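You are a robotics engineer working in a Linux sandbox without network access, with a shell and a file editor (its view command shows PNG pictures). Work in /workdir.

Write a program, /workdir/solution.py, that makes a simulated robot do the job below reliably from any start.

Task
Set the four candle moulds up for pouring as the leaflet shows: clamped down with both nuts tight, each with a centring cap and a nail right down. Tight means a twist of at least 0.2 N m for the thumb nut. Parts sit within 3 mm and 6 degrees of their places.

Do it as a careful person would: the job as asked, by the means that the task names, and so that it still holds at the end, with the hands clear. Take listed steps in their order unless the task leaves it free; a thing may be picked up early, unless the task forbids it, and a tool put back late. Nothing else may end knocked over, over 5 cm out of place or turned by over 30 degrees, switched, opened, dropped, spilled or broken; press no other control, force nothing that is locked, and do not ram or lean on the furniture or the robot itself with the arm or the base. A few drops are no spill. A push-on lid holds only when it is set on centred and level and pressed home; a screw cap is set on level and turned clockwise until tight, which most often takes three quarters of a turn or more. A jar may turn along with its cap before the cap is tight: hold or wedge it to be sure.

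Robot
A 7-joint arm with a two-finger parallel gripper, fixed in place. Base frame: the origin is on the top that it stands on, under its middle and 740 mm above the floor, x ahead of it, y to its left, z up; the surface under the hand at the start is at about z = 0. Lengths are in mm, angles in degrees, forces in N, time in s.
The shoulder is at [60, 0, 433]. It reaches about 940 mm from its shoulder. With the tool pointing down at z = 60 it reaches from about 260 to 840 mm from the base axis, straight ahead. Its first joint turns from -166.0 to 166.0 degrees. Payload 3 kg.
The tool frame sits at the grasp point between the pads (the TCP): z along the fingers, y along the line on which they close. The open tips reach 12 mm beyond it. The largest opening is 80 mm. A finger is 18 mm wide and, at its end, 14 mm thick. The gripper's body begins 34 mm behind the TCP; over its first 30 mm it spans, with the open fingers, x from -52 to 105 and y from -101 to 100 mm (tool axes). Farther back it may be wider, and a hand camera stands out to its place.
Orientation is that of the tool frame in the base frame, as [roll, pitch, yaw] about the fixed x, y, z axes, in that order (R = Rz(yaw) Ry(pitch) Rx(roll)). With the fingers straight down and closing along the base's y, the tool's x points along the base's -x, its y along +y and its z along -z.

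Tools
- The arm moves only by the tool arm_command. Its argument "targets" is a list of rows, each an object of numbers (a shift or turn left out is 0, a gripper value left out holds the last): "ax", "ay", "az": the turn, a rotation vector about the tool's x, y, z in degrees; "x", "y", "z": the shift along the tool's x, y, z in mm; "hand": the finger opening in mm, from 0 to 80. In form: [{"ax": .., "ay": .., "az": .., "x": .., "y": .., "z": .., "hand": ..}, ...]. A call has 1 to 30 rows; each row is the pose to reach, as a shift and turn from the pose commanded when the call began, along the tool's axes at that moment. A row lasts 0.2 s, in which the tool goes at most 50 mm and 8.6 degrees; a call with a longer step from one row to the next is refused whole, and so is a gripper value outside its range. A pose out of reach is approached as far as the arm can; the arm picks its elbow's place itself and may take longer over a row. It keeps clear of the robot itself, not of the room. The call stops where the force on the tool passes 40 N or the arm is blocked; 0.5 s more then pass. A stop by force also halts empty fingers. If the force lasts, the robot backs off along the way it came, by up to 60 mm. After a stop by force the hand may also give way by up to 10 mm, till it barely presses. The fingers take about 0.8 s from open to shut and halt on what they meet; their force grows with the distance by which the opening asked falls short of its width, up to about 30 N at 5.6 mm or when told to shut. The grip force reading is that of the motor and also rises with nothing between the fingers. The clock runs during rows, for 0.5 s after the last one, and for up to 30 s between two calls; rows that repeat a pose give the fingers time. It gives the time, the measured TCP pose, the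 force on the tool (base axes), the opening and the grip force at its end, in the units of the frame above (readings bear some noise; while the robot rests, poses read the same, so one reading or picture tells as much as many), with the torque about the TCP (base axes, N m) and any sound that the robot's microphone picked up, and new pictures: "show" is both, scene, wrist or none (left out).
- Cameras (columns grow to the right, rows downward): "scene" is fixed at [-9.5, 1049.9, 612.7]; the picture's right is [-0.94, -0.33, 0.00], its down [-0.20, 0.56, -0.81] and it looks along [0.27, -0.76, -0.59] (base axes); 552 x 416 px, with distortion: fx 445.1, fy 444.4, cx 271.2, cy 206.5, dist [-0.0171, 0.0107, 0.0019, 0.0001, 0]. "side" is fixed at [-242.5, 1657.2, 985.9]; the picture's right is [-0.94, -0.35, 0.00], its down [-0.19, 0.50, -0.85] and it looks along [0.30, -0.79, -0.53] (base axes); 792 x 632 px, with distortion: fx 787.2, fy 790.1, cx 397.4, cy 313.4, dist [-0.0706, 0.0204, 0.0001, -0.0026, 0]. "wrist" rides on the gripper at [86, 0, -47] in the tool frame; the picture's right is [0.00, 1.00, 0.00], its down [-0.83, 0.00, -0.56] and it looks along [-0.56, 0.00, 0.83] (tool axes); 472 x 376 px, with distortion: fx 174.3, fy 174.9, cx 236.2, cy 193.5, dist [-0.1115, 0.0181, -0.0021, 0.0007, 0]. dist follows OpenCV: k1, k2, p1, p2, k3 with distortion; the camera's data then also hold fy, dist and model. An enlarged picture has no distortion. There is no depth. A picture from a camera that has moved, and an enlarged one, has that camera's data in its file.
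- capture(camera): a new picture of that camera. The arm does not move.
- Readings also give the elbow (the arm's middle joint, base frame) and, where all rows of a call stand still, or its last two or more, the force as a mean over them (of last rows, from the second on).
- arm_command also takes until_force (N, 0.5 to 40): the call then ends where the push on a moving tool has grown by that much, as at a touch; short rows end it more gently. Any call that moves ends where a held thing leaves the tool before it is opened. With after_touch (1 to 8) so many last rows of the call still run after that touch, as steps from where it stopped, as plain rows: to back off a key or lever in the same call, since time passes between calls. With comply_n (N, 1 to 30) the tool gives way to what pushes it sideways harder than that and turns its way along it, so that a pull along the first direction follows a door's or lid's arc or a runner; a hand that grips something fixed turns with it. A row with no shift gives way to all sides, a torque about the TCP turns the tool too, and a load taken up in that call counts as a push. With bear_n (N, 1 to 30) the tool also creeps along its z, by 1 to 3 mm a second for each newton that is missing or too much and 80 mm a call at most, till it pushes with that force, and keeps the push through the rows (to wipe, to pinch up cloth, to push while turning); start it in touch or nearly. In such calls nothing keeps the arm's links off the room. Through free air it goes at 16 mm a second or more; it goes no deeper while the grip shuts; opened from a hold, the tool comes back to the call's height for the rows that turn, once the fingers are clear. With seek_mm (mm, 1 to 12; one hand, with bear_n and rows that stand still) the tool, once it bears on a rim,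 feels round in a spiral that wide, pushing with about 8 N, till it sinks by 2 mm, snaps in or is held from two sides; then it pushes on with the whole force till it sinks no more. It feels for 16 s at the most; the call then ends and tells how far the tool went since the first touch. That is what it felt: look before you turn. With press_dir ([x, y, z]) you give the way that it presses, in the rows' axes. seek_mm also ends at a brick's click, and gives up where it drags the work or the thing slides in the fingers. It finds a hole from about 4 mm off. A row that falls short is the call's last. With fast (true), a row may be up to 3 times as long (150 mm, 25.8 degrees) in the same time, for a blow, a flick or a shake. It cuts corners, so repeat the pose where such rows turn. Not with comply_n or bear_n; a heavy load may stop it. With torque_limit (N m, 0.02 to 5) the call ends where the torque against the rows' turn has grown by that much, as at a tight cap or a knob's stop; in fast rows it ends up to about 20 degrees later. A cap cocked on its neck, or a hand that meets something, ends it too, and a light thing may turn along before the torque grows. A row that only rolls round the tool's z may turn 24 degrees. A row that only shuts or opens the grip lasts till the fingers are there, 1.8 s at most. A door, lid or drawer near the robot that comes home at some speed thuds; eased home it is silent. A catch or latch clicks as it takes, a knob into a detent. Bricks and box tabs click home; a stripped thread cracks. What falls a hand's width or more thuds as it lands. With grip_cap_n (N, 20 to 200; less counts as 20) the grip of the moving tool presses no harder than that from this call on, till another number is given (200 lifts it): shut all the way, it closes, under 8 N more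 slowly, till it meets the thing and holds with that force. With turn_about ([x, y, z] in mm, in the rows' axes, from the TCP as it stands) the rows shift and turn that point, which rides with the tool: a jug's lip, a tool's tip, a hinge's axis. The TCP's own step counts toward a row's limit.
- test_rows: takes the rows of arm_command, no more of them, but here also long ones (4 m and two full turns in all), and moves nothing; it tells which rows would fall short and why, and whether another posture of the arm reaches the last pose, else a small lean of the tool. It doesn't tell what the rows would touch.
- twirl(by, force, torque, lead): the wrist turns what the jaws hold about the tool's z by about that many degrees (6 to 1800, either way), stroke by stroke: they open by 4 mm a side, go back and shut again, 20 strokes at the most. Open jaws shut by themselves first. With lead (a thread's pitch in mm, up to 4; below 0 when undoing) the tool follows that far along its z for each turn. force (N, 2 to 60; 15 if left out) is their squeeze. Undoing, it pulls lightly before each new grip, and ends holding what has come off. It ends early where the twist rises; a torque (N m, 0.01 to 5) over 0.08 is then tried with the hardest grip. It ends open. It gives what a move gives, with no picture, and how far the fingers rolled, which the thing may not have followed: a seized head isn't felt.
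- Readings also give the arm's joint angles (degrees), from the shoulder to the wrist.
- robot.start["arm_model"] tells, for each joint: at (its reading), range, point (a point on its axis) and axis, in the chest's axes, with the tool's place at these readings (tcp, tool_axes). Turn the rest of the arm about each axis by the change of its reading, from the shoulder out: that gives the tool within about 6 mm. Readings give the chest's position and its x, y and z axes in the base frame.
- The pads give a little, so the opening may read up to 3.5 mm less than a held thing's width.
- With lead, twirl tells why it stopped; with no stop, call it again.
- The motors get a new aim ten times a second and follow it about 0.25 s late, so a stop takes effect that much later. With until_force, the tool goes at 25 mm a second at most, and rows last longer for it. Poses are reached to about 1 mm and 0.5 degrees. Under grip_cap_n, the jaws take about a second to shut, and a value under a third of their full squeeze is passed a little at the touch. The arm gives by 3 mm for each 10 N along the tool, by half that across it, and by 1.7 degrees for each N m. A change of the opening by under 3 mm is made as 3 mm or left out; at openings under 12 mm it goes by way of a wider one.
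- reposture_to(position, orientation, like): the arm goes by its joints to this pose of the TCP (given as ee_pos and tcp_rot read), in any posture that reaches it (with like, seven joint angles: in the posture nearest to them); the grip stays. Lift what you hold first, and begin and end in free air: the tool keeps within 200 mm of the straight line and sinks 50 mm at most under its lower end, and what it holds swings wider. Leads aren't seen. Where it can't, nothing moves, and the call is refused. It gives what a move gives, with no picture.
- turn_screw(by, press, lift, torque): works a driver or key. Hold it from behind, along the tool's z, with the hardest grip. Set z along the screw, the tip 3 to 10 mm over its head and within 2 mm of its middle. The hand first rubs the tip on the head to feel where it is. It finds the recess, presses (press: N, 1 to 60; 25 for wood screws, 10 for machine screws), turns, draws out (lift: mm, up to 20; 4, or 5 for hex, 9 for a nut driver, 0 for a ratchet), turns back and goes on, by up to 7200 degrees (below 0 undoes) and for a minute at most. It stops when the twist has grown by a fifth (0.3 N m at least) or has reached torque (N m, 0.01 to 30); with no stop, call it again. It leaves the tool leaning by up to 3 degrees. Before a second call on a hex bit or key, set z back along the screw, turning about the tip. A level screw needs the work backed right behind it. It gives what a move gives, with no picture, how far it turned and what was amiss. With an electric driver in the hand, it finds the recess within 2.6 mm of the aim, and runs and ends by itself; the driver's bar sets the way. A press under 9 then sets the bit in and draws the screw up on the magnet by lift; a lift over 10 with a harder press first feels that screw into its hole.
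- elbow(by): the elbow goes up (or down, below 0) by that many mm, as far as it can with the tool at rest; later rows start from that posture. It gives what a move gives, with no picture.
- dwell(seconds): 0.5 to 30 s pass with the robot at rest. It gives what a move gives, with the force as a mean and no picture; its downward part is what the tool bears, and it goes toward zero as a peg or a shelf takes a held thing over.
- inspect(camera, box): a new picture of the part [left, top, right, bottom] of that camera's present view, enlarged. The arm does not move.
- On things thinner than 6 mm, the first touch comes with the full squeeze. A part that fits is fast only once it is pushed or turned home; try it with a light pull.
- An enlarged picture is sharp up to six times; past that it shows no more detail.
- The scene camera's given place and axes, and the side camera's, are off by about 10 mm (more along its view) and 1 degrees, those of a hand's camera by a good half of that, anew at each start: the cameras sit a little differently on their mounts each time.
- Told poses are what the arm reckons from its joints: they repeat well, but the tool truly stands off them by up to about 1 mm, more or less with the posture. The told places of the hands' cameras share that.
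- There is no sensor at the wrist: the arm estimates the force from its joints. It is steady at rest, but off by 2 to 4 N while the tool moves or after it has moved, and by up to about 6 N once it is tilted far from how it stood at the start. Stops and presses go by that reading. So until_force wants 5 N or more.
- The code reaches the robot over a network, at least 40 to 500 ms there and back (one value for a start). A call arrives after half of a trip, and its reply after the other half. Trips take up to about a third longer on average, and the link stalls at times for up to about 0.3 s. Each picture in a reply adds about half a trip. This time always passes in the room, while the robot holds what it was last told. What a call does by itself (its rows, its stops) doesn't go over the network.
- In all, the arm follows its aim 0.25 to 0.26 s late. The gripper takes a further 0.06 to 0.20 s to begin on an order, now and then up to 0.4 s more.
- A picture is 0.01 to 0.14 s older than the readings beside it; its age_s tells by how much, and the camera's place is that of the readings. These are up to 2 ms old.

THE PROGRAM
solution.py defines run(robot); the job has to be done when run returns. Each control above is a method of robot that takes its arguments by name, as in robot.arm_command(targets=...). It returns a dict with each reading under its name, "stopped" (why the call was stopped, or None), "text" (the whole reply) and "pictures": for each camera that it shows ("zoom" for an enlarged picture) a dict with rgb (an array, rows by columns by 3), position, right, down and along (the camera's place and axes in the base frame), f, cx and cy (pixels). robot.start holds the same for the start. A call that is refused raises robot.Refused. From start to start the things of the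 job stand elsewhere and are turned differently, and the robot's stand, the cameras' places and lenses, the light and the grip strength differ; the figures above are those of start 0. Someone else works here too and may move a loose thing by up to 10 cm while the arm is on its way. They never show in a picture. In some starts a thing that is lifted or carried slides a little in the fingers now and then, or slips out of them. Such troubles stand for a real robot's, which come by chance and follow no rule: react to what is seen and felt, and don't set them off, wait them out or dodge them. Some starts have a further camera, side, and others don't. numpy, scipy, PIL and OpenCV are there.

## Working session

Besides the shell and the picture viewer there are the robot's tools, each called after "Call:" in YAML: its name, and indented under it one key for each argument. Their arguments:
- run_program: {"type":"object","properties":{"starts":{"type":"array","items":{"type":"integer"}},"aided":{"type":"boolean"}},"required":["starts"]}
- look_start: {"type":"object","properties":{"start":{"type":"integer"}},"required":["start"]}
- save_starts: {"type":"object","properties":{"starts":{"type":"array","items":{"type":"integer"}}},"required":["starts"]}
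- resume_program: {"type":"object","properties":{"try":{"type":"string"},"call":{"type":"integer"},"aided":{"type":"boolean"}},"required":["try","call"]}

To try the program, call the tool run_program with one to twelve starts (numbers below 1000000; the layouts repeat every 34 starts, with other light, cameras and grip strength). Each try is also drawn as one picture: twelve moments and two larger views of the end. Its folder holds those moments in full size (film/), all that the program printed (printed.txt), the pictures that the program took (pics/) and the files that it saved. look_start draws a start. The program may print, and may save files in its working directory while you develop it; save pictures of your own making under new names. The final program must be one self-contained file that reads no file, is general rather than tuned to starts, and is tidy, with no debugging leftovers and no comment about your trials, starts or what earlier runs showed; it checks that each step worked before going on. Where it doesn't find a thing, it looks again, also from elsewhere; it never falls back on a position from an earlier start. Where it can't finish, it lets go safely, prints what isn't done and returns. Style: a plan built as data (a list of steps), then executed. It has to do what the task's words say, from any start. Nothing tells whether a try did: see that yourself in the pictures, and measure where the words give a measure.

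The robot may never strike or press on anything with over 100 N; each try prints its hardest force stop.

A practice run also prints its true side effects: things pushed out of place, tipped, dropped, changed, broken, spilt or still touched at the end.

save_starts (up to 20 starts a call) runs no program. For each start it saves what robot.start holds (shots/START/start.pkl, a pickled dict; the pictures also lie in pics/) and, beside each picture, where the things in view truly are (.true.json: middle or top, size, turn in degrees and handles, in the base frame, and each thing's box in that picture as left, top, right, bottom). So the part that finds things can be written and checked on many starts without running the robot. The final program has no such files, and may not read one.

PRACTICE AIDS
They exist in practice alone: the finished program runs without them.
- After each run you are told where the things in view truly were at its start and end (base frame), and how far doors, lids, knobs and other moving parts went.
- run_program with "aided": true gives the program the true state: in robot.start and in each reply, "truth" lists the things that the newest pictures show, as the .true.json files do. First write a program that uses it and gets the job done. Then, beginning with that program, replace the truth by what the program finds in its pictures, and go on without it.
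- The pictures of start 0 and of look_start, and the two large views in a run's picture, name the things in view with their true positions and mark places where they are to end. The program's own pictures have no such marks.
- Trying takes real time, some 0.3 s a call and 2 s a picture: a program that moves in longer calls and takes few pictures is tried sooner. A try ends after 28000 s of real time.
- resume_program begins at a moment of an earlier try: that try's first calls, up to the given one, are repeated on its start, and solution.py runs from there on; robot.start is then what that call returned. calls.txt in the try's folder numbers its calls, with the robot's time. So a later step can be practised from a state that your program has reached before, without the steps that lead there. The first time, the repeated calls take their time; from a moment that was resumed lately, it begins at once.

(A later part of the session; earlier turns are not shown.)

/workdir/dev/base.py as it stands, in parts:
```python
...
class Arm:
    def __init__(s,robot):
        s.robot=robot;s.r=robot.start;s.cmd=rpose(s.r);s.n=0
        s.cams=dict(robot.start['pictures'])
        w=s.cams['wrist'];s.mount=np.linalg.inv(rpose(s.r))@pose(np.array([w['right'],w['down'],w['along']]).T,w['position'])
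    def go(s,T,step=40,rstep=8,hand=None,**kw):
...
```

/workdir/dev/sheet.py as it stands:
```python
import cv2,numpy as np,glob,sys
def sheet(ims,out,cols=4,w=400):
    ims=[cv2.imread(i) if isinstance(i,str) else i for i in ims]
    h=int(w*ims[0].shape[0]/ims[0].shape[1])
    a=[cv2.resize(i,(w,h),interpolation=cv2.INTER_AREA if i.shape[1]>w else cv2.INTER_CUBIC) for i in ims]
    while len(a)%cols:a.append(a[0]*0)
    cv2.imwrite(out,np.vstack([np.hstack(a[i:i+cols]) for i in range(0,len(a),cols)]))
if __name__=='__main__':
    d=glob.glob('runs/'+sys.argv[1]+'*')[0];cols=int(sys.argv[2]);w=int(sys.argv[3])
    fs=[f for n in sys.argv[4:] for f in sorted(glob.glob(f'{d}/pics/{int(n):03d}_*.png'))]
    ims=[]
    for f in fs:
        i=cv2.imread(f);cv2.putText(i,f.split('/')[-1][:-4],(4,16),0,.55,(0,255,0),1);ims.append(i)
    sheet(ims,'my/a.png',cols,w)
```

View /workdir/my/a.png

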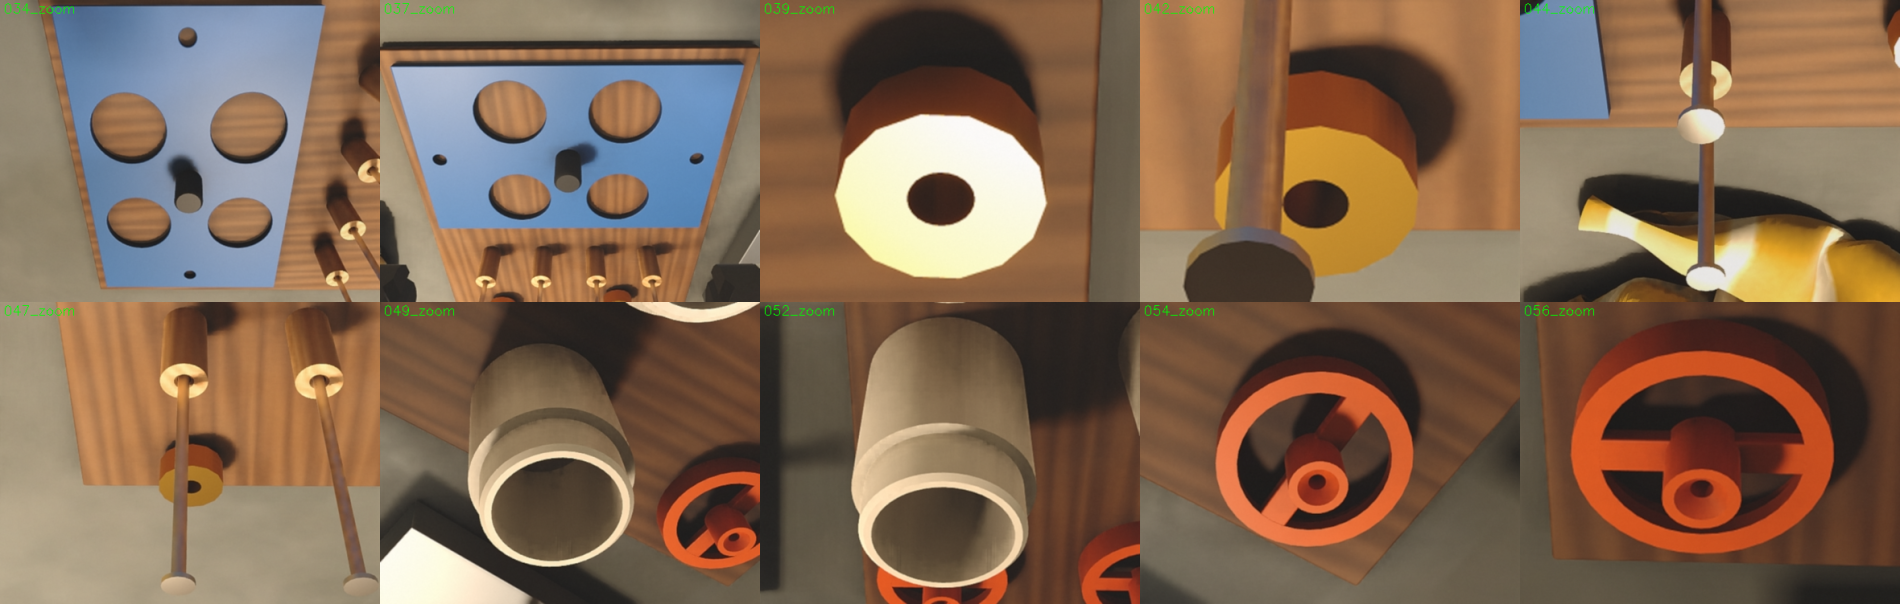

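```bash
cd /workdir && cat > dev/vis0.py <<'EOF'
import numpy as np, cv2, json, glob
from scipy.spatial.transform import Rotation as Rot
np.set_printoptions(precision=2,suppress=True,linewidth=200)
inv=np.linalg.inv
def pose(R=None,p=(0,0,0)):
    T=np.eye(4)
    if R is not None:T[:3,:3]=R
    T[:3,3]=p;return T
def twist(v): return pose(Rot.from_rotvec(v[3:6],degrees=True).as_matrix(),v[:3])
def at(x,y,z,yaw=0): return twist([x,y,z,0,0,yaw])
def apply(T,P): return P@T[:3,:3].T+T[:3,3]
class Prism:
    def __init__(s,z0,z1,size,centre=(0,0),holes=()):
        s.z0,s.z1,s.size,s.centre,s.holes=z0,z1,size,np.array(centre,float),holes
        s.round=np.isscalar(size)
    def distance(s,P):
        q=P[...,:2]-s.centre
        d=np.linalg.norm(q,axis=-1)-s.size if s.round else (np.abs(q)-s.size).max(-1)
        for x,y,r in s.holes: d=np.maximum(d,r-np.hypot(P[...,0]-x,P[...,1]-y))
        return np.maximum(d,np.maximum(s.z0-P[...,2],P[...,2]-s.z1))
    def crossed(s,P,D):
        def slab(k,lo,hi):
            a,b=(lo-P[:,k])/D[:,k],(hi-P[:,k])/D[:,k]
            return np.minimum(a,b),np.maximum(a,b)
        def disc(c,r):
            q=P[:,:2]-c;a=(D[:,:2]**2).sum(1);b=(q*D[:,:2]).sum(1)
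            h=np.sqrt(np.maximum(b*b-a*((q*q).sum(1)-r*r),0))
            return (-b-h)/a,(-b+h)/a
        sp=[slab(2,s.z0,s.z1)]+([disc(s.centre,s.size)] if s.round else [slab(k,s.centre[k]-s.size[k],s.centre[k]+s.size[k]) for k in (0,1)])
        lo=np.maximum(np.max([a for a,b in sp],0),0);hi=np.min([b for a,b in sp],0)
        L=np.maximum(hi-lo,0)
        for x,y,r in s.holes:
            a,b=disc((x,y),r);L-=np.maximum(np.minimum(hi,b)-np.maximum(lo,a),0)
        return L
    def outline(s,step):
        P,T=[],[]
        for x,y,r in list(s.holes)+([(*s.centre,s.size)] if s.round else []):
            n=max(24,int(2*np.pi*round(r)/step));a=(np.arange(n)+.5)*2*np.pi/n
            P.append(np.c_[x+r*np.cos(a),y+r*np.sin(a)]);T.append(np.c_[-np.sin(a),np.cos(a)])
        if not s.round:
            c=s.centre+np.array([[1,1],[-1,1],[-1,-1],[1,-1],[1,1]])*s.size
            for a,b in zip(c,c[1:]):
                L=np.linalg.norm(b-a);n=max(2,int(round(L)/step))
                P.append(a+np.outer((np.arange(n)+.5)/n,b-a));T.append(np.tile((b-a)/L,(n,1)))
        ids=np.concatenate([[i]*len(p) for i,p in enumerate(P)])
        return np.vstack(P),np.vstack(T),ids
class Shape:
    def __init__(s,step,*prisms):
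        s.prisms=prisms;s.step=step
        P,T,I=[],[],[]
        for k,p in enumerate(prisms):
            xy,t,ids=p.outline(step)
            for j,z in enumerate((p.z0,p.z1)):
                P.append(np.c_[xy,np.full(len(xy),z)]);T.append(np.c_[t,np.zeros(len(t))]);I.append(ids+100*j+1000*k)
        P,T,I=np.vstack(P),np.vstack(T),np.concatenate(I)
        side=np.cross(T,[0,0,1])
        n=sum(s.distance(P+.05*(a*side+[0,0,b]))<0 for a in(-1,1) for b in(-1,1))
        s.P,s.T,s.I=P[n==1],T[n==1],I[n==1]
    def distance(s,P): return np.min([p.distance(P) for p in s.prisms],0)
    def hides(s,P,eye):
        D=eye-P+1e-6;D/=np.linalg.norm(D,axis=1)[:,None]
        return sum(p.crossed(P,D) for p in s.prisms)>.2
    def edges(s,eye):
        P,T,I=[s.P],[s.T],[s.I]
        for k,p in enumerate(s.prisms):
            e=eye[:2]-p.centre;d=np.linalg.norm(e)
            n=int((p.z1-p.z0)/s.step)
            if p.round and d>p.size*1.05 and n:
                for sg in(-1,1):
                    a=np.arctan2(e[1],e[0])+sg*np.arccos(p.size/d)
                    P.append(np.c_[np.tile(p.centre+p.size*np.array([np.cos(a),np.sin(a)]),(n,1)),p.z0+(np.arange(n)+.5)/n*(p.z1-p.z0)])
                    T.append(np.tile([0,0,1.],(n,1)));I.append([1000*k+500]*n)
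        P,T,I=np.vstack(P),np.vstack(T),np.concatenate(I)
        ok=~s.hides(P,eye)
        return P[ok],T[ok],I[ok]
class View:
    def __init__(s,fn):
        j=json.load(open(fn[:-4]+'.json'));s.bgr=cv2.imread(fn)
        s.f,s.c=j['f'],np.array([j['cx'],j['cy']])
        if 'dist' in j:
            K=np.array([[j['f'],0,j['cx']],[0,j['fy'],j['cy']],[0,0,1]]);K2=K.copy();K2[1,1]=j['f']
            s.bgr=cv2.undistort(s.bgr,K,np.array(j['dist'],float),None,K2)
        s.told=pose(Rot.from_matrix(np.array([j['right'],j['down'],j['along']]).T).as_matrix(),j['position'])
        s.img=cv2.GaussianBlur(s.bgr.astype(np.float32),(0,0),.8)
    def project(s,Q,k=(0,0)): return s.f*(1+k[0]/100)*Q[...,:2]/Q[...,2:]+s.c+k[1]
def match(view,shape,M,reach,k=(0,0)):
    P,T,I=shape.edges(inv(M)[:3,3])
    u=view.project(apply(M,P),k);t=view.project(apply(M,P+.1*T),k)-u
    n=np.c_[t[:,1],-t[:,0]]/np.linalg.norm(t,axis=1)[:,None]
    H,W=view.img.shape[:2]
    ok=(u>4).all(1)&(u<[W-5,H-5]).all(1)
    P,T,I,u,n=P[ok],T[ok],I[ok],u[ok],n[ok]
    s=np.arange(-reach-1.5,reach+1.6,.5)
    g=(u[:,None]+n[:,None]*s[:,None]).astype(np.float32)
    prof=cv2.remap(view.img,g[...,0],g[...,1],cv2.INTER_CUBIC,borderMode=cv2.BORDER_REPLICATE)
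    G=np.linalg.norm(prof[:,2:]-prof[:,:-2],axis=2);s=s[2:-2]
    a,b,c=G[:,:-2],G[:,1:-1],G[:,2:]
    sc=np.where((b>=a)&(b>c)&(b>4),np.sqrt(b)*np.exp(-.5*(s/(.7*reach))**2),0)
    i=sc.argmax(1);r=np.arange(len(i));ok=sc[r,i]>0
    a,b,c=a[r,i],b[r,i],c[r,i]
    off=s[i]+.25*(a-c)/np.minimum(a-2*b+c,-1e-6)
    return P[ok],T[ok],I[ok],(u+n*off[:,None])[ok],n[ok]
def draw(view,items,S=2):
    im=cv2.resize(view.bgr,None,fx=S,fy=S,interpolation=cv2.INTER_CUBIC)
    for shape,M in items:
        P=shape.edges(inv(M)[:3,3])[0];Q=apply(M,P)
        for u in view.project(Q[Q[:,2]>5]): cv2.circle(im,tuple(int(v) for v in np.clip(((u+.5)*S-.5)*8,-1e6,1e6)),8,(0,255,0),-1,cv2.LINE_AA,3)
    return im
def ortho(view,C,c,half,z,res=.25):
    xs=np.arange(-half,half,res);X,Y=np.meshgrid(xs,-xs)
    u=view.project(apply(inv(C)@c,np.stack([X,Y,X*0+z],-1))).astype(np.float32)
    return cv2.remap(view.bgr,u[...,0],u[...,1],cv2.INTER_LINEAR)
EOF
cat > dev/m1.py <<'EOF'
from vis0 import *
from sheet import sheet
V=lambda n:View(glob.glob(f'runs/004_start0/pics/{n:03d}_*.png')[0])
ims=[]
for n,c,z in((5,at(257,368,0,-98),20),(22,at(257,368,0,-98),20),(34,at(382,620,0,-90),14)):
    v=V(n);im=ortho(v,v.told,c,125,z,.4)
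    for k in range(0,625,25):
        im[k,::3]=(0,255,0) if k%125 else (0,0,255);im[::3,k]=(0,255,0) if k%125 else (0,0,255)
    ims.append(im[75:550])
sheet(ims,'my/a.png',3,625)
EOF
python3 dev/m1.py
```

```text
(no output)
```

View /workdir/my/a.png

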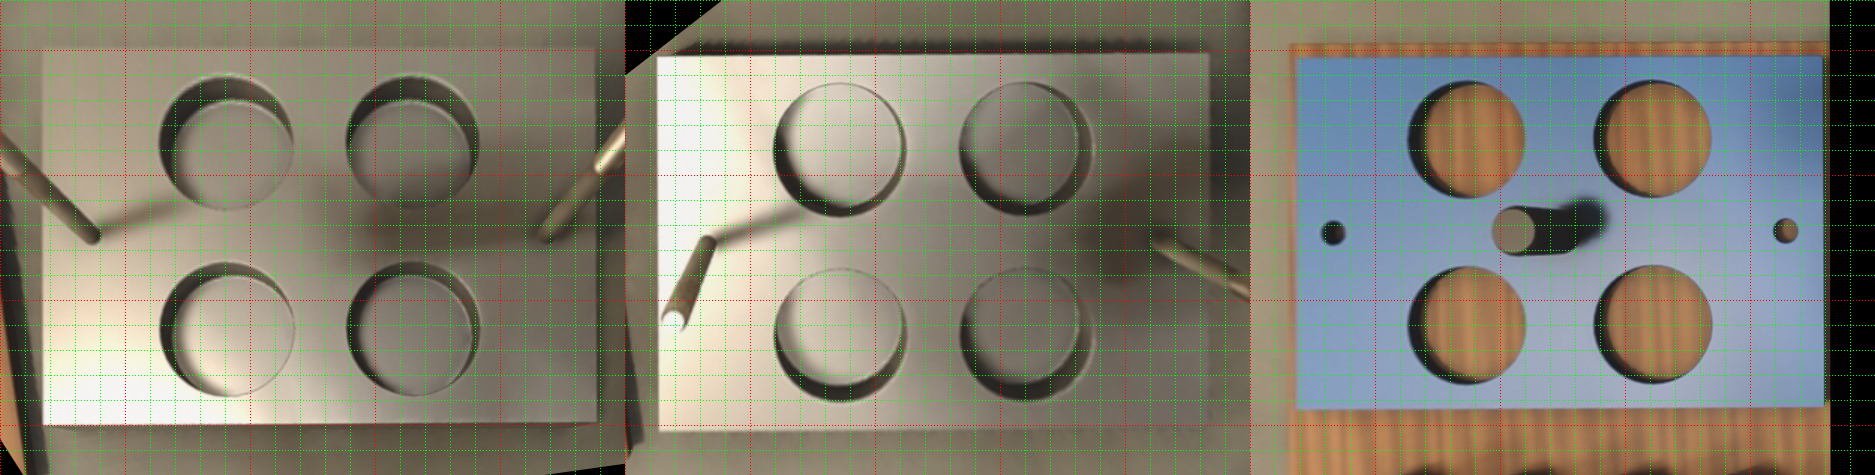

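```bash
cd /workdir && cat > dev/m2.py <<'EOF'
from vis0 import *
from sheet import sheet
from scipy.optimize import least_squares
V=lambda n:View(glob.glob(f'runs/004_start0/pics/{n:03d}_*.png')[0])
S4=[(a*37,b*37) for a in(-1,1) for b in(-1,1)]
PL=Shape(3,Prism(0,10,(110,75)),Prism(10,20,(110,75),holes=[(*s,26.7) for s in S4]),*[Prism(20,86,4,(x,0)) for x in(-90,90)])
CL=Shape(3,Prism(0,6,(105,70),holes=[(*s,23.5) for s in S4]+[(x,0,5) for x in(-90,90)]),Prism(6,32,8))
NUT=Shape(1.5,Prism(0,5,8,holes=[(0,0,4.3)]),Prism(5,16,13.3,holes=[(0,0,4.3)]))
MO=Shape(2,Prism(0,54,26,holes=[(0,0,19)]),Prism(54,66.5,22.5,holes=[(0,0,19)]),Prism(66.5,68,21.2,holes=[(0,0,19)]))
CAP=Shape(1.5,Prism(0,7,26,holes=[(0,0,23)]),Prism(7,11,26,holes=[(0,0,20.5)]),Prism(7,11,(21,3.5),holes=[(0,0,4)]),Prism(7,20,7,holes=[(0,0,2.3)]),Prism(20,23,7,holes=[(0,0,4.5)]))
NA=Shape(2,Prism(0,98,2),Prism(98,100,4.3))
SL=Shape(2,Prism(0,30,9,holes=[(0,0,3)]))
items=[('plate',PL,at(257,368,0,-98),[5,6,11,12,16,17,22,23,27,28],[0,1,2,5]),('clamp',CL,at(382,620,9,-90),[34,37],[0,1,2,5]),
('mould',MO,at(297,179,9),[49,52],[0,1,2]),('cap',CAP,at(202,182,9,-91),[54,56],[0,1,2,5]),('nut',NUT,at(201,686,9),[39,42],[0,1,2]),('nail',NA,at(274,688,9),[44,47],[0,1,2,3,4]),('sleeve',SL,at(274,688,9),[44,47],[0,1,2])]
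Ts=[i[2] for i in items];views=[[V(n) for n in i[3]] for i in items];E=np.eye(4);K=np.zeros(2)
def solve(idx,calib,reaches):
    global E,K
    for reach in reaches:
        ms=[(i,v,match(v,items[i][1],inv(v.told@E)@Ts[i],reach,K)) for i in idx for v in views[i]]
        def un(x):
            e=E@twist(x[:6]) if calib else E;k=K+x[6:8]*(calib>1);o=8;T=list(Ts)
            for i in idx:
                d=np.zeros(6);f=items[i][4];d[f]=x[o:o+len(f)];o+=len(f);T[i]=Ts[i]@twist(d)
            return e,k,T
        def res(x):
            e,k,T=un(x)
            return np.concatenate([((v.project(apply(inv(v.told@e)@T[i],m[0]),k)-m[3])*m[4]).sum(1) for i,v,m in ms]+[x*.01])
        r=least_squares(res,np.zeros(8+sum(len(items[i][4]) for i in idx)),loss='cauchy',f_scale=reach/5)
        E,K,Ts[:]=un(r.x)
    print('med',np.median(abs(r.fun)),E[:3,3],Rot.from_matrix(E[:3,:3]).as_rotvec(degrees=True),K)
    return ms
solve([0,1],1,[15,10,6,4,3,2,2]);solve([0,1],2,[3,2,2]);K*=0;solve([0,1],1,[3,2,2])
solve([2,3,4,5,6],0,[15,10,8,6,4,4])
ims=[]
for i,it in enumerate(items):
    print(it[0],Ts[i][:3,3],Rot.from_matrix(Ts[i][:3,:3]).as_euler('xyz',degrees=True))
    ms=[(v,match(v,it[1],inv(v.told@E)@Ts[i],5,K)) for v in views[i]]
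    for cid in np.unique(np.concatenate([m[2] for v,m in ms])):
        def res(x):
            o=[]
            for v,(P,T,I,u,n) in ms:
                k=I==cid
                if cid%1000==500:
                    d=P[k]-[*it[1].prisms[cid//1000].centre,0];d[:,2]=0;d/=np.linalg.norm(d,axis=1)[:,None]
                else:d=np.cross(T[k],[0,0,1])
                o.append(((v.project(apply(inv(v.told@E)@Ts[i],P[k]+x[0]*d+[0,0,x[1]]))-u[k])*n[k]).sum(1))
            return np.concatenate(o+[x*.1])
        r=least_squares(res,np.zeros(2),loss='cauchy',f_scale=.5);p=it[1].prisms[cid//1000]
        if len(r.fun)>12:print('  ',cid,(p.z0,p.z1)[cid//100%10] if cid%1000<500 else 'side',(list(p.holes)+[p.size]*999)[cid%100 if cid%1000<500 else 99],'dr,dz',r.x,len(r.fun),'%.2f'%np.median(abs(r.fun)))
    v=views[i][-1] if it[0]!='nut' else views[i][0];ims.append(draw(v,[(it[1],inv(v.told@E)@Ts[i])]))
sheet(ims[:6],'my/a.png',3,620)
EOF
time python3 dev/m2.py
```

```text
med 0.3022778186998446 [  4.24 -14.53  21.38] [-0.01 -0.48  0.24] [0. 0.]
med 0.28458984522388214 [  4.18 -28.49  41.75] [ 0.05 -0.54  0.22] [ 0.07 -0.58]
med 0.3071701649359883 [  4.25 -14.96  22.01] [-0.01 -0.48  0.24] [ 0. -0.]
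med 0.6944715820096258 [  4.25 -14.96  22.01] [-0.01 -0.48  0.24] [0. 0.]
plate [256.99 367.98 -25.76] [  0.     0.   -98.16]
   0 0 (110, 75) dr,dz [-0.2   4.42] 186 0.12
   2 0 (110, 75) dr,dz [-2.53  0.58] 75 0.16
   1100 20 (-37, -37, 26.7) dr,dz [ 0.09 -0.02] 504 0.41
   1101 20 (-37, 37, 26.7) dr,dz [0.08 0.04] 490 0.37
   1102 20 (37, -37, 26.7) dr,dz [0.14 0.03] 482 0.50
   1103 20 (37, 37, 26.7) dr,dz [-0.01 -0.02] 517 0.36
   1104 20 (110, 75) dr,dz [-0.01  0.03] 424 0.13
   1105 20 (110, 75) dr,dz [-0.03  0.18] 243 0.11
   1106 20 (110, 75) dr,dz [-0.22  0.19] 419 0.17
   1107 20 (110, 75) dr,dz [-0.09  0.23] 229 0.36
   2100 86 4 dr,dz [-0.97 -0.99] 110 0.23
   2500 side 4 dr,dz [-0.2  -1.38] 236 0.26
   3100 86 4 dr,dz [-0.91 -0.81] 97 0.79
   3500 side 4 dr,dz [-0.17 -0.24] 225 0.49
clamp [382.04 620.81 -17.77] [  0.     0.   -90.16]
   0 0 (-37, -37, 23.5) dr,dz [ 1.24 -2.  ] 52 0.93
   1 0 (-37, 37, 23.5) dr,dz [ 1.27 -2.13] 55 1.12
   2 0 (37, -37, 23.5) dr,dz [ 0.66 -1.03] 55 0.54
   3 0 (37, 37, 23.5) dr,dz [ 0.78 -1.14] 57 0.82
   4 0 (-90, 0, 5) dr,dz [ 5.22 -8.21] 17 0.41
   5 0 (90, 0, 5) dr,dz [ 0.86 -1.06] 23 0.44
   6 0 (105, 70) dr,dz [ 0.97 -0.37] 72 0.13
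   9 0 (105, 70) dr,dz [-0.62  0.06] 48 0.05
   100 6 (-37, -37, 23.5) dr,dz [ 0.01 -0.11] 102 0.16
   101 6 (-37, 37, 23.5) dr,dz [0.02 0.02] 102 0.12
   102 6 (37, -37, 23.5) dr,dz [ 0.09 -0.26] 102 0.26
   103 6 (37, 37, 23.5) dr,dz [ 0.02 -0.1 ] 102 0.14
   104 6 (-90, 0, 5) dr,dz [-0.21  0.14] 50 0.14
   105 6 (90, 0, 5) dr,dz [-0.06 -0.28] 50 0.19
   106 6 (105, 70) dr,dz [-0.09  0.3 ] 142 0.14
   107 6 (105, 70) dr,dz [-0.39  0.33] 94 0.07
   108 6 (105, 70) dr,dz [ 0.19 -0.2 ] 142 0.07
   109 6 (105, 70) dr,dz [-0.  0.] 94 0.05
   1100 32 8 dr,dz [-0.39  0.22] 50 0.26
   1500 side 8 dr,dz [0.87 0.01] 34 0.11
mould [296.81 179.57   8.35] [0. 0. 0.]
   1 0 26 dr,dz [ 0.03 -2.57] 26 0.26
   101 54 26 dr,dz [-0.2  -0.48] 46 2.23
   500 side 26 dr,dz [-0.01  0.01] 74 0.22
   1101 66.5 22.5 dr,dz [0.38 1.03] 16 0.76
   2100 68 (0, 0, 19) dr,dz [0.32 0.25] 18 1.69
   2101 68 21.2 dr,dz [-0.26 -0.28] 19 0.88
cap [202.47 182.55   8.48] [  0.     0.   -91.46]
   1 0 26 dr,dz [-0.13 -0.73] 40 1.54
   1100 11 (0, 0, 20.5) dr,dz [-0.2   0.06] 38 1.24
   1101 11 26 dr,dz [0.42 0.9 ] 39 2.25
   2001 7 (21, 3.5) dr,dz [1.03 1.83] 17 0.59
   2103 11 (21, 3.5) dr,dz [ 0.19 -0.16] 24 0.24
   3100 20 (0, 0, 2.3) dr,dz [0.22 0.27] 16 0.71
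   4101 23 7 dr,dz [-0.14 -0.46] 19 2.15
nut [202.02 686.48   9.56] [0. 0. 0.]
nail [274.76 688.79  11.15] [-0.21 -1.18  0.  ]
   0 0 2 dr,dz [0.6  0.86] 21 0.16
   500 side 2 dr,dz [-0.07 -0.  ] 138 0.24
sleeve [273.12 687.36  10.66] [0. 0. 0.]
   1 0 9 dr,dz [0.08 1.3 ] 20 1.91
   100 30 (0, 0, 3) dr,dz [-0.09 -0.21] 23 1.64
   101 30 9 dr,dz [0.07 0.1 ] 23 1.32
   500 side 9 dr,dz [ 0.05 -0.01] 30 0.88
real	0m2.401s
user	0m4.010s
sys	0m0.144s
```

View /workdir/my/a.png

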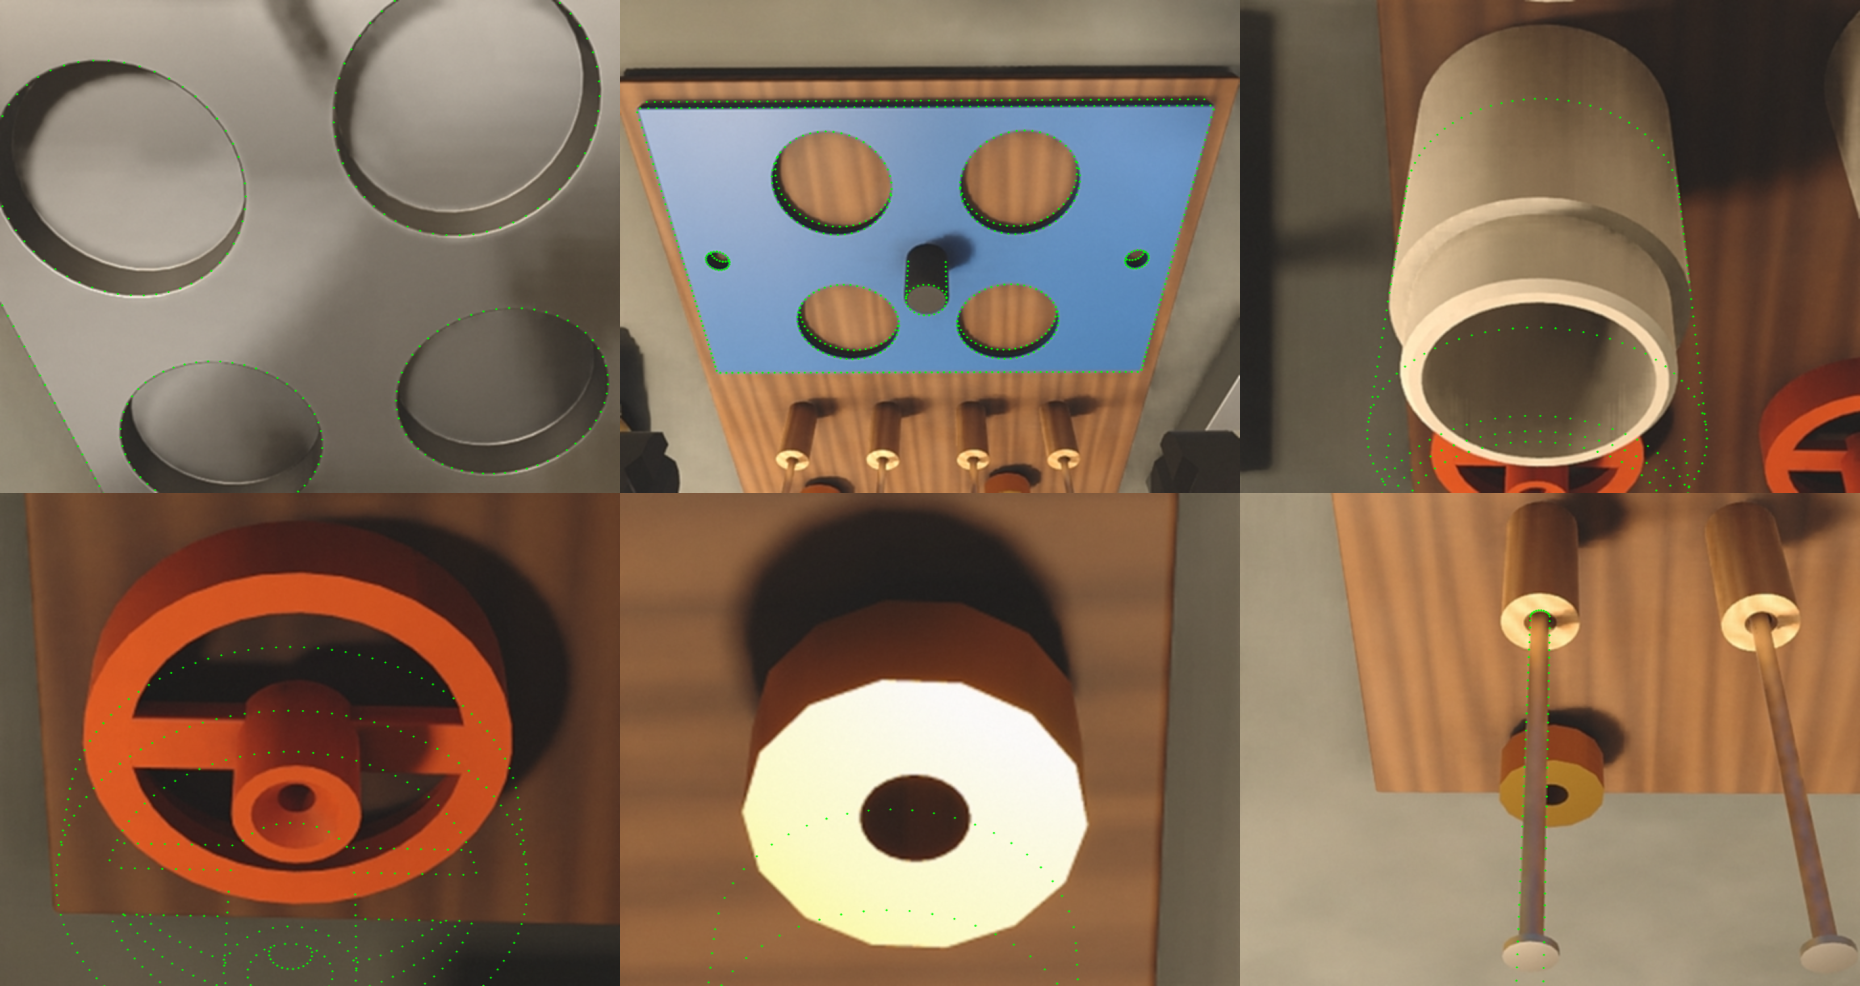

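```bash
cd /workdir && sed -i "s/s.f,s.c=j\['f'\],np.array(\[j\['cx'\],j\['cy'\]\])/s.f,s.c=j['f'],np.array([j['cx'],j['cy']])-.5/" dev/vis0.py && sed -i "s/27,28\],\[0,1,2,5\]/27,28],[0,1,5]/; s/Prism(20,86,4,(x,0)) for x in(-90,90)/p for x in(-90,90) for p in (Prism(20,85,3.8,(x,0)),Prism(85,86,3,(x,0)))/; s/^solve(\[2,3,4,5,6\].*/for i in range(2,7): solve([i],0,[20,15,10,8,6,4,4])/; s/if len(r.fun)>12:/if len(r.fun)>12 and (i>1 or cid>1500 or (i==1 and cid>105)):/; s/,3,620)/,3,520)/" dev/m2.py && python3 dev/m2.py | grep -v "^med.*-0. *\]$"
```

```text
med 0.2889921712174892 [ 3.88 -0.43  0.75] [ 0.07 -0.45  0.23] [0. 0.]
med 0.2865412959753734 [ 3.88 -0.39  0.51] [ 0.08 -0.45  0.22] [ 0.13 -0.04]
med 0.28901803648865615 [ 3.87 -0.43  0.75] [ 0.07 -0.44  0.22] [0. 0.]
med 0.4990334723634919 [ 3.87 -0.43  0.75] [ 0.07 -0.44  0.22] [0. 0.]
med 0.5822625267564662 [ 3.87 -0.43  0.75] [ 0.07 -0.44  0.22] [0. 0.]
med 0.901069120721356 [ 3.87 -0.43  0.75] [ 0.07 -0.44  0.22] [0. 0.]
med 0.4456773743667954 [ 3.87 -0.43  0.75] [ 0.07 -0.44  0.22] [0. 0.]
med 0.5994992755389634 [ 3.87 -0.43  0.75] [ 0.07 -0.44  0.22] [0. 0.]
plate [256.93 367.97   0.  ] [  0.     0.   -98.12]
   2100 85 3.8 dr,dz [-0.78  0.09] 101 0.29
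   2500 side 3.8 dr,dz [-0.02 -0.15] 225 0.26
   3100 86 3 dr,dz [-0.03 -0.93] 110 0.20
   4100 85 3.8 dr,dz [ 0.03 -1.06] 91 0.65
   4500 side 3.8 dr,dz [0.07 0.15] 217 0.39
   5100 86 3 dr,dz [-0.01 -0.71] 96 0.31
clamp [382.01 620.8    7.9 ] [  0.     0.   -90.12]
   106 6 (105, 70) dr,dz [-0.07  0.26] 142 0.09
   107 6 (105, 70) dr,dz [-0.4   0.35] 94 0.08
   108 6 (105, 70) dr,dz [ 0.29 -0.33] 142 0.07
   109 6 (105, 70) dr,dz [ 0.03 -0.04] 94 0.04
   1100 32 8 dr,dz [-0.4   0.25] 50 0.24
   1500 side 8 dr,dz [0.87 0.01] 34 0.07
mould [296.66 179.74   8.14] [0. 0. 0.]
   1 0 26 dr,dz [0.01 1.39] 70 0.14
   101 54 26 dr,dz [-0.03 -1.99] 98 0.19
   500 side 26 dr,dz [ 0.07 -0.06] 110 0.11
   1101 66.5 22.5 dr,dz [ 0.02 -0.  ] 122 0.15
   1500 side 22.5 dr,dz [ 0.06 -0.02] 25 0.27
   2100 68 (0, 0, 19) dr,dz [-0.12 -0.04] 120 0.11
   2101 68 21.2 dr,dz [-0.16  0.04] 128 0.26
cap [201.29 182.48   7.25] [  0.     0.   -91.48]
   0 0 (0, 0, 23) dr,dz [-0.  1.] 34 1.39
   1 0 26 dr,dz [0.05 0.05] 95 0.24
   500 side 26 dr,dz [-0.08  0.02] 18 0.94
   1000 7 (0, 0, 20.5) dr,dz [ 0.21 -0.4 ] 66 0.45
   1100 11 (0, 0, 20.5) dr,dz [-0.06  0.04] 150 0.31
   1101 11 26 dr,dz [0.07 0.05] 218 0.31
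   2001 7 (21, 3.5) dr,dz [0.25 0.08] 38 0.12
   2101 11 (21, 3.5) dr,dz [ 0.1  -0.85] 33 0.15
   2103 11 (21, 3.5) dr,dz [ 0.71 -0.76] 32 0.11
   3001 7 7 dr,dz [ 0.42 -0.02] 20 0.17
   3100 20 (0, 0, 2.3) dr,dz [-0.09  0.27] 46 0.28
   3500 side 7 dr,dz [ 0.57 -0.08] 30 0.30
   4100 23 (0, 0, 4.5) dr,dz [0.73 0.36] 45 0.38
   4101 23 7 dr,dz [0.55 0.27] 58 0.29
nut [200.87 686.64   7.9 ] [0. 0. 0.]
   1001 5 13.3 dr,dz [0.11 0.2 ] 47 1.48
   1100 16 (0, 0, 4.3) dr,dz [ 0.   -0.04] 50 0.48
   1101 16 13.3 dr,dz [0.04 0.02] 97 0.87
   1500 side 13.3 dr,dz [-0.03  0.  ] 30 1.17
nail [275.69 688.74   8.2 ] [-0.23 -1.34 -0.  ]
   500 side 2 dr,dz [-0.06  0.05] 166 0.31
   1000 98 4.3 dr,dz [-0.26  0.55] 25 0.25
   1100 100 4.3 dr,dz [ 0.06 -0.01] 44 0.25
sleeve [274.16 689.74   8.06] [0. 0. 0.]
   1 0 9 dr,dz [0.29 0.92] 24 0.87
   100 30 (0, 0, 3) dr,dz [-0.5  -0.65] 42 0.90
   101 30 9 dr,dz [-0.19 -0.43] 46 0.99
   500 side 9 dr,dz [-0.07  0.  ] 34 0.08
```

View /workdir/my/a.png

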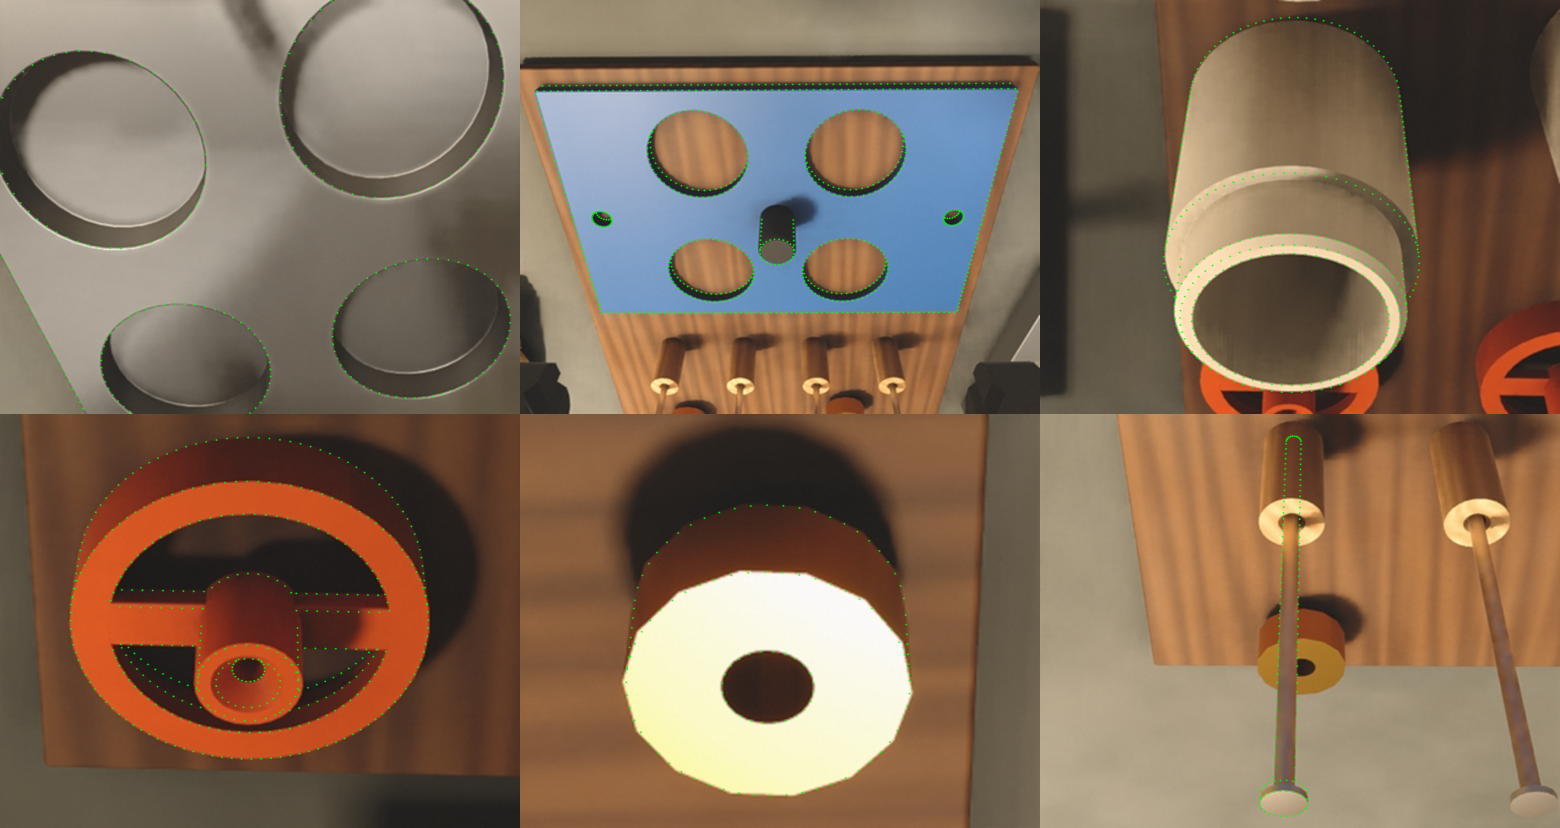

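```bash
cd /workdir && cat > dev/m3.py <<'EOF'
from vis0 import *
from sheet import sheet
from scipy.optimize import least_squares
V=lambda r,n:View(glob.glob(f'runs/{r}_start0/pics/{n:03d}_*.png')[0])
S4=[(a*37,b*37) for a in(-1,1) for b in(-1,1)]
PL=Shape(3,Prism(0,11,(110,75)),Prism(11,21,(110,75),holes=[(*s,26.7) for s in S4]),*[Prism(20,86,3.8,(x,0)) for x in(-90,90)])
CL=Shape(3,Prism(0,6,(105,70),holes=[(*s,23.5) for s in S4]+[(x,0,5) for x in(-90,90)]),Prism(6,32,8.9))
MO=Shape(2,Prism(1.4,52,26,holes=[(0,0,19)]),Prism(52,66.5,22.5,holes=[(0,0,19)]),Prism(66.5,68,21.2,holes=[(0,0,19)]))
obs=[(V('003',8),PL,at(257,368,0,-98.1)),(V('003',9),CL,at(382,620.5,9,-90)),(V('003',7),MO,at(297,179,9)),(V('003',7),MO,at(392,177,9))]
E=np.eye(4)
for reach in (30,25,20,15,10,6,4,3):
    ms=[match(v,s,inv(v.told@E)@T,reach) for v,s,T in obs]
    f=lambda x:np.concatenate([((v.project(apply(inv(v.told@E@twist(x))@T,m[0]))-m[3])*m[4]).sum(1) for (v,s,T),m in zip(obs,ms)]+[x*.1])
    r=least_squares(f,np.zeros(6),loss='cauchy',f_scale=reach/4);E=E@twist(r.x)
print(np.median(abs(r.fun)),E[:3,3])
def hit(v,u,z):
    C=v.told@E;d=C[:3,:3]@np.r_[(np.array(u)-v.c)/v.f,1];return C[:3,3]+d*(z-C[2,3])/d[2]
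v=V('003',10)
for u in ((112,724),(571,803),(190,556),(524,765),(110,758),(462,745),(586,780),(182,615),(410,683),(232,668)): print(u,hit(v,np.array([u[0],u[1]-453])*552/600,100))
print(hit(v,np.array([110,758-453])*552/600,60))
v=View('shots/0/pics/000_scene.png')
for u in ((140,241),(70,229),(222,150),(0,264),(207,92),(330,112),(280,118),(338,135)):print(u,hit(v,u,0))
print([hit(v,(52,112),z) for z in (250,280,310)],[hit(v,(173,47),z) for z in (250,280,310)])
def box(im,v,T,lo,hi):
    c=np.array([[(lo,hi)[i>>k&1][k] for k in range(3)] for i in range(8)],float)
    u=v.project(apply(inv(v.told@E)@T,c))
    for i in range(8):
        for k in range(3):
            if not i>>k&1: cv2.line(im,tuple(u[i].round().astype(int)),tuple(u[i|1<<k].round().astype(int)),(0,255,0),1)
ims=[]
for n,(yaw,z) in zip((7,13,18,24,29),((180,150),(250,200),(320,150),(30,200),(70,130))):
    v=V('004',n);T=at(257+10*np.cos(np.radians(yaw)),368+10*np.sin(np.radians(yaw)),z,yaw)@np.diag([1.,-1,-1,1]);im=v.bgr.copy()
    box(im,v,T,(-22,-101,-64),(22,101,-34));box(im,v,T,(-30,-104,-100),(30,104,-64));box(im,v,T,(-52,-20,-100),(-28,20,-55))
    box(im,v,T@twist([86,0,-47,0,-34.2,0]),(-15,-15,-30),(15,15,0))
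    for s in(-1,1):box(im,v,T,(-9,s*40,-6),(9,s*54,12));box(im,v,T,(-10.5,s*44,-34),(10.5,s*66,-6))
    ims.append(im)
v=V('003',10);im=v.bgr.copy();box(im,v,np.eye(4),(-170,-170,60),(170,170,100));ims.append(im)
sheet(ims,'my/a.png',3,552)
EOF
python3 dev/m3.py
```

```text
0.331643315408741 [-0.79 -7.48  2.71]
(112, 724) [146.41 214.05 100.  ]
(571, 803) [-198.28  207.32  100.  ]
(190, 556) [ 146.76 -131.41  100.  ]
(524, 765) [-166.8  165.1  100. ]
(110, 758) [136.27 263.4  100.  ]
(462, 745) [-121.31  151.26  100.  ]
(586, 780) [-210.62  171.08  100.  ]
(182, 615) [129.49   2.92 100.  ]
(410, 683) [-78.03  63.24 100.  ]
(232, 668) [ 69.38  88.55 100.  ]
[147.32 203.02  60.  ]
(140, 241) [481.58 478.93   0.  ]
(70, 229) [644.74 496.1    0.  ]
(222, 150) [478.26  76.76   0.  ]
(0, 264) [701.99 629.71   0.  ]
(207, 92) [ 694.94 -272.59    0.  ]
(330, 112) [ 254.3  -260.76    0.  ]
(280, 118) [ 390.96 -165.74    0.  ]
(338, 135) [ 196.01 -117.28    0.  ]
[array([644.95, 446.47, 250.  ]), array([591.71, 495.29, 280.  ]), array([538.47, 544.11, 310.  ])] [array([623.36,  25.59, 250.  ]), array([571.89, 108.8 , 280.  ]), array([520.41, 192.02, 310.  ])]
```

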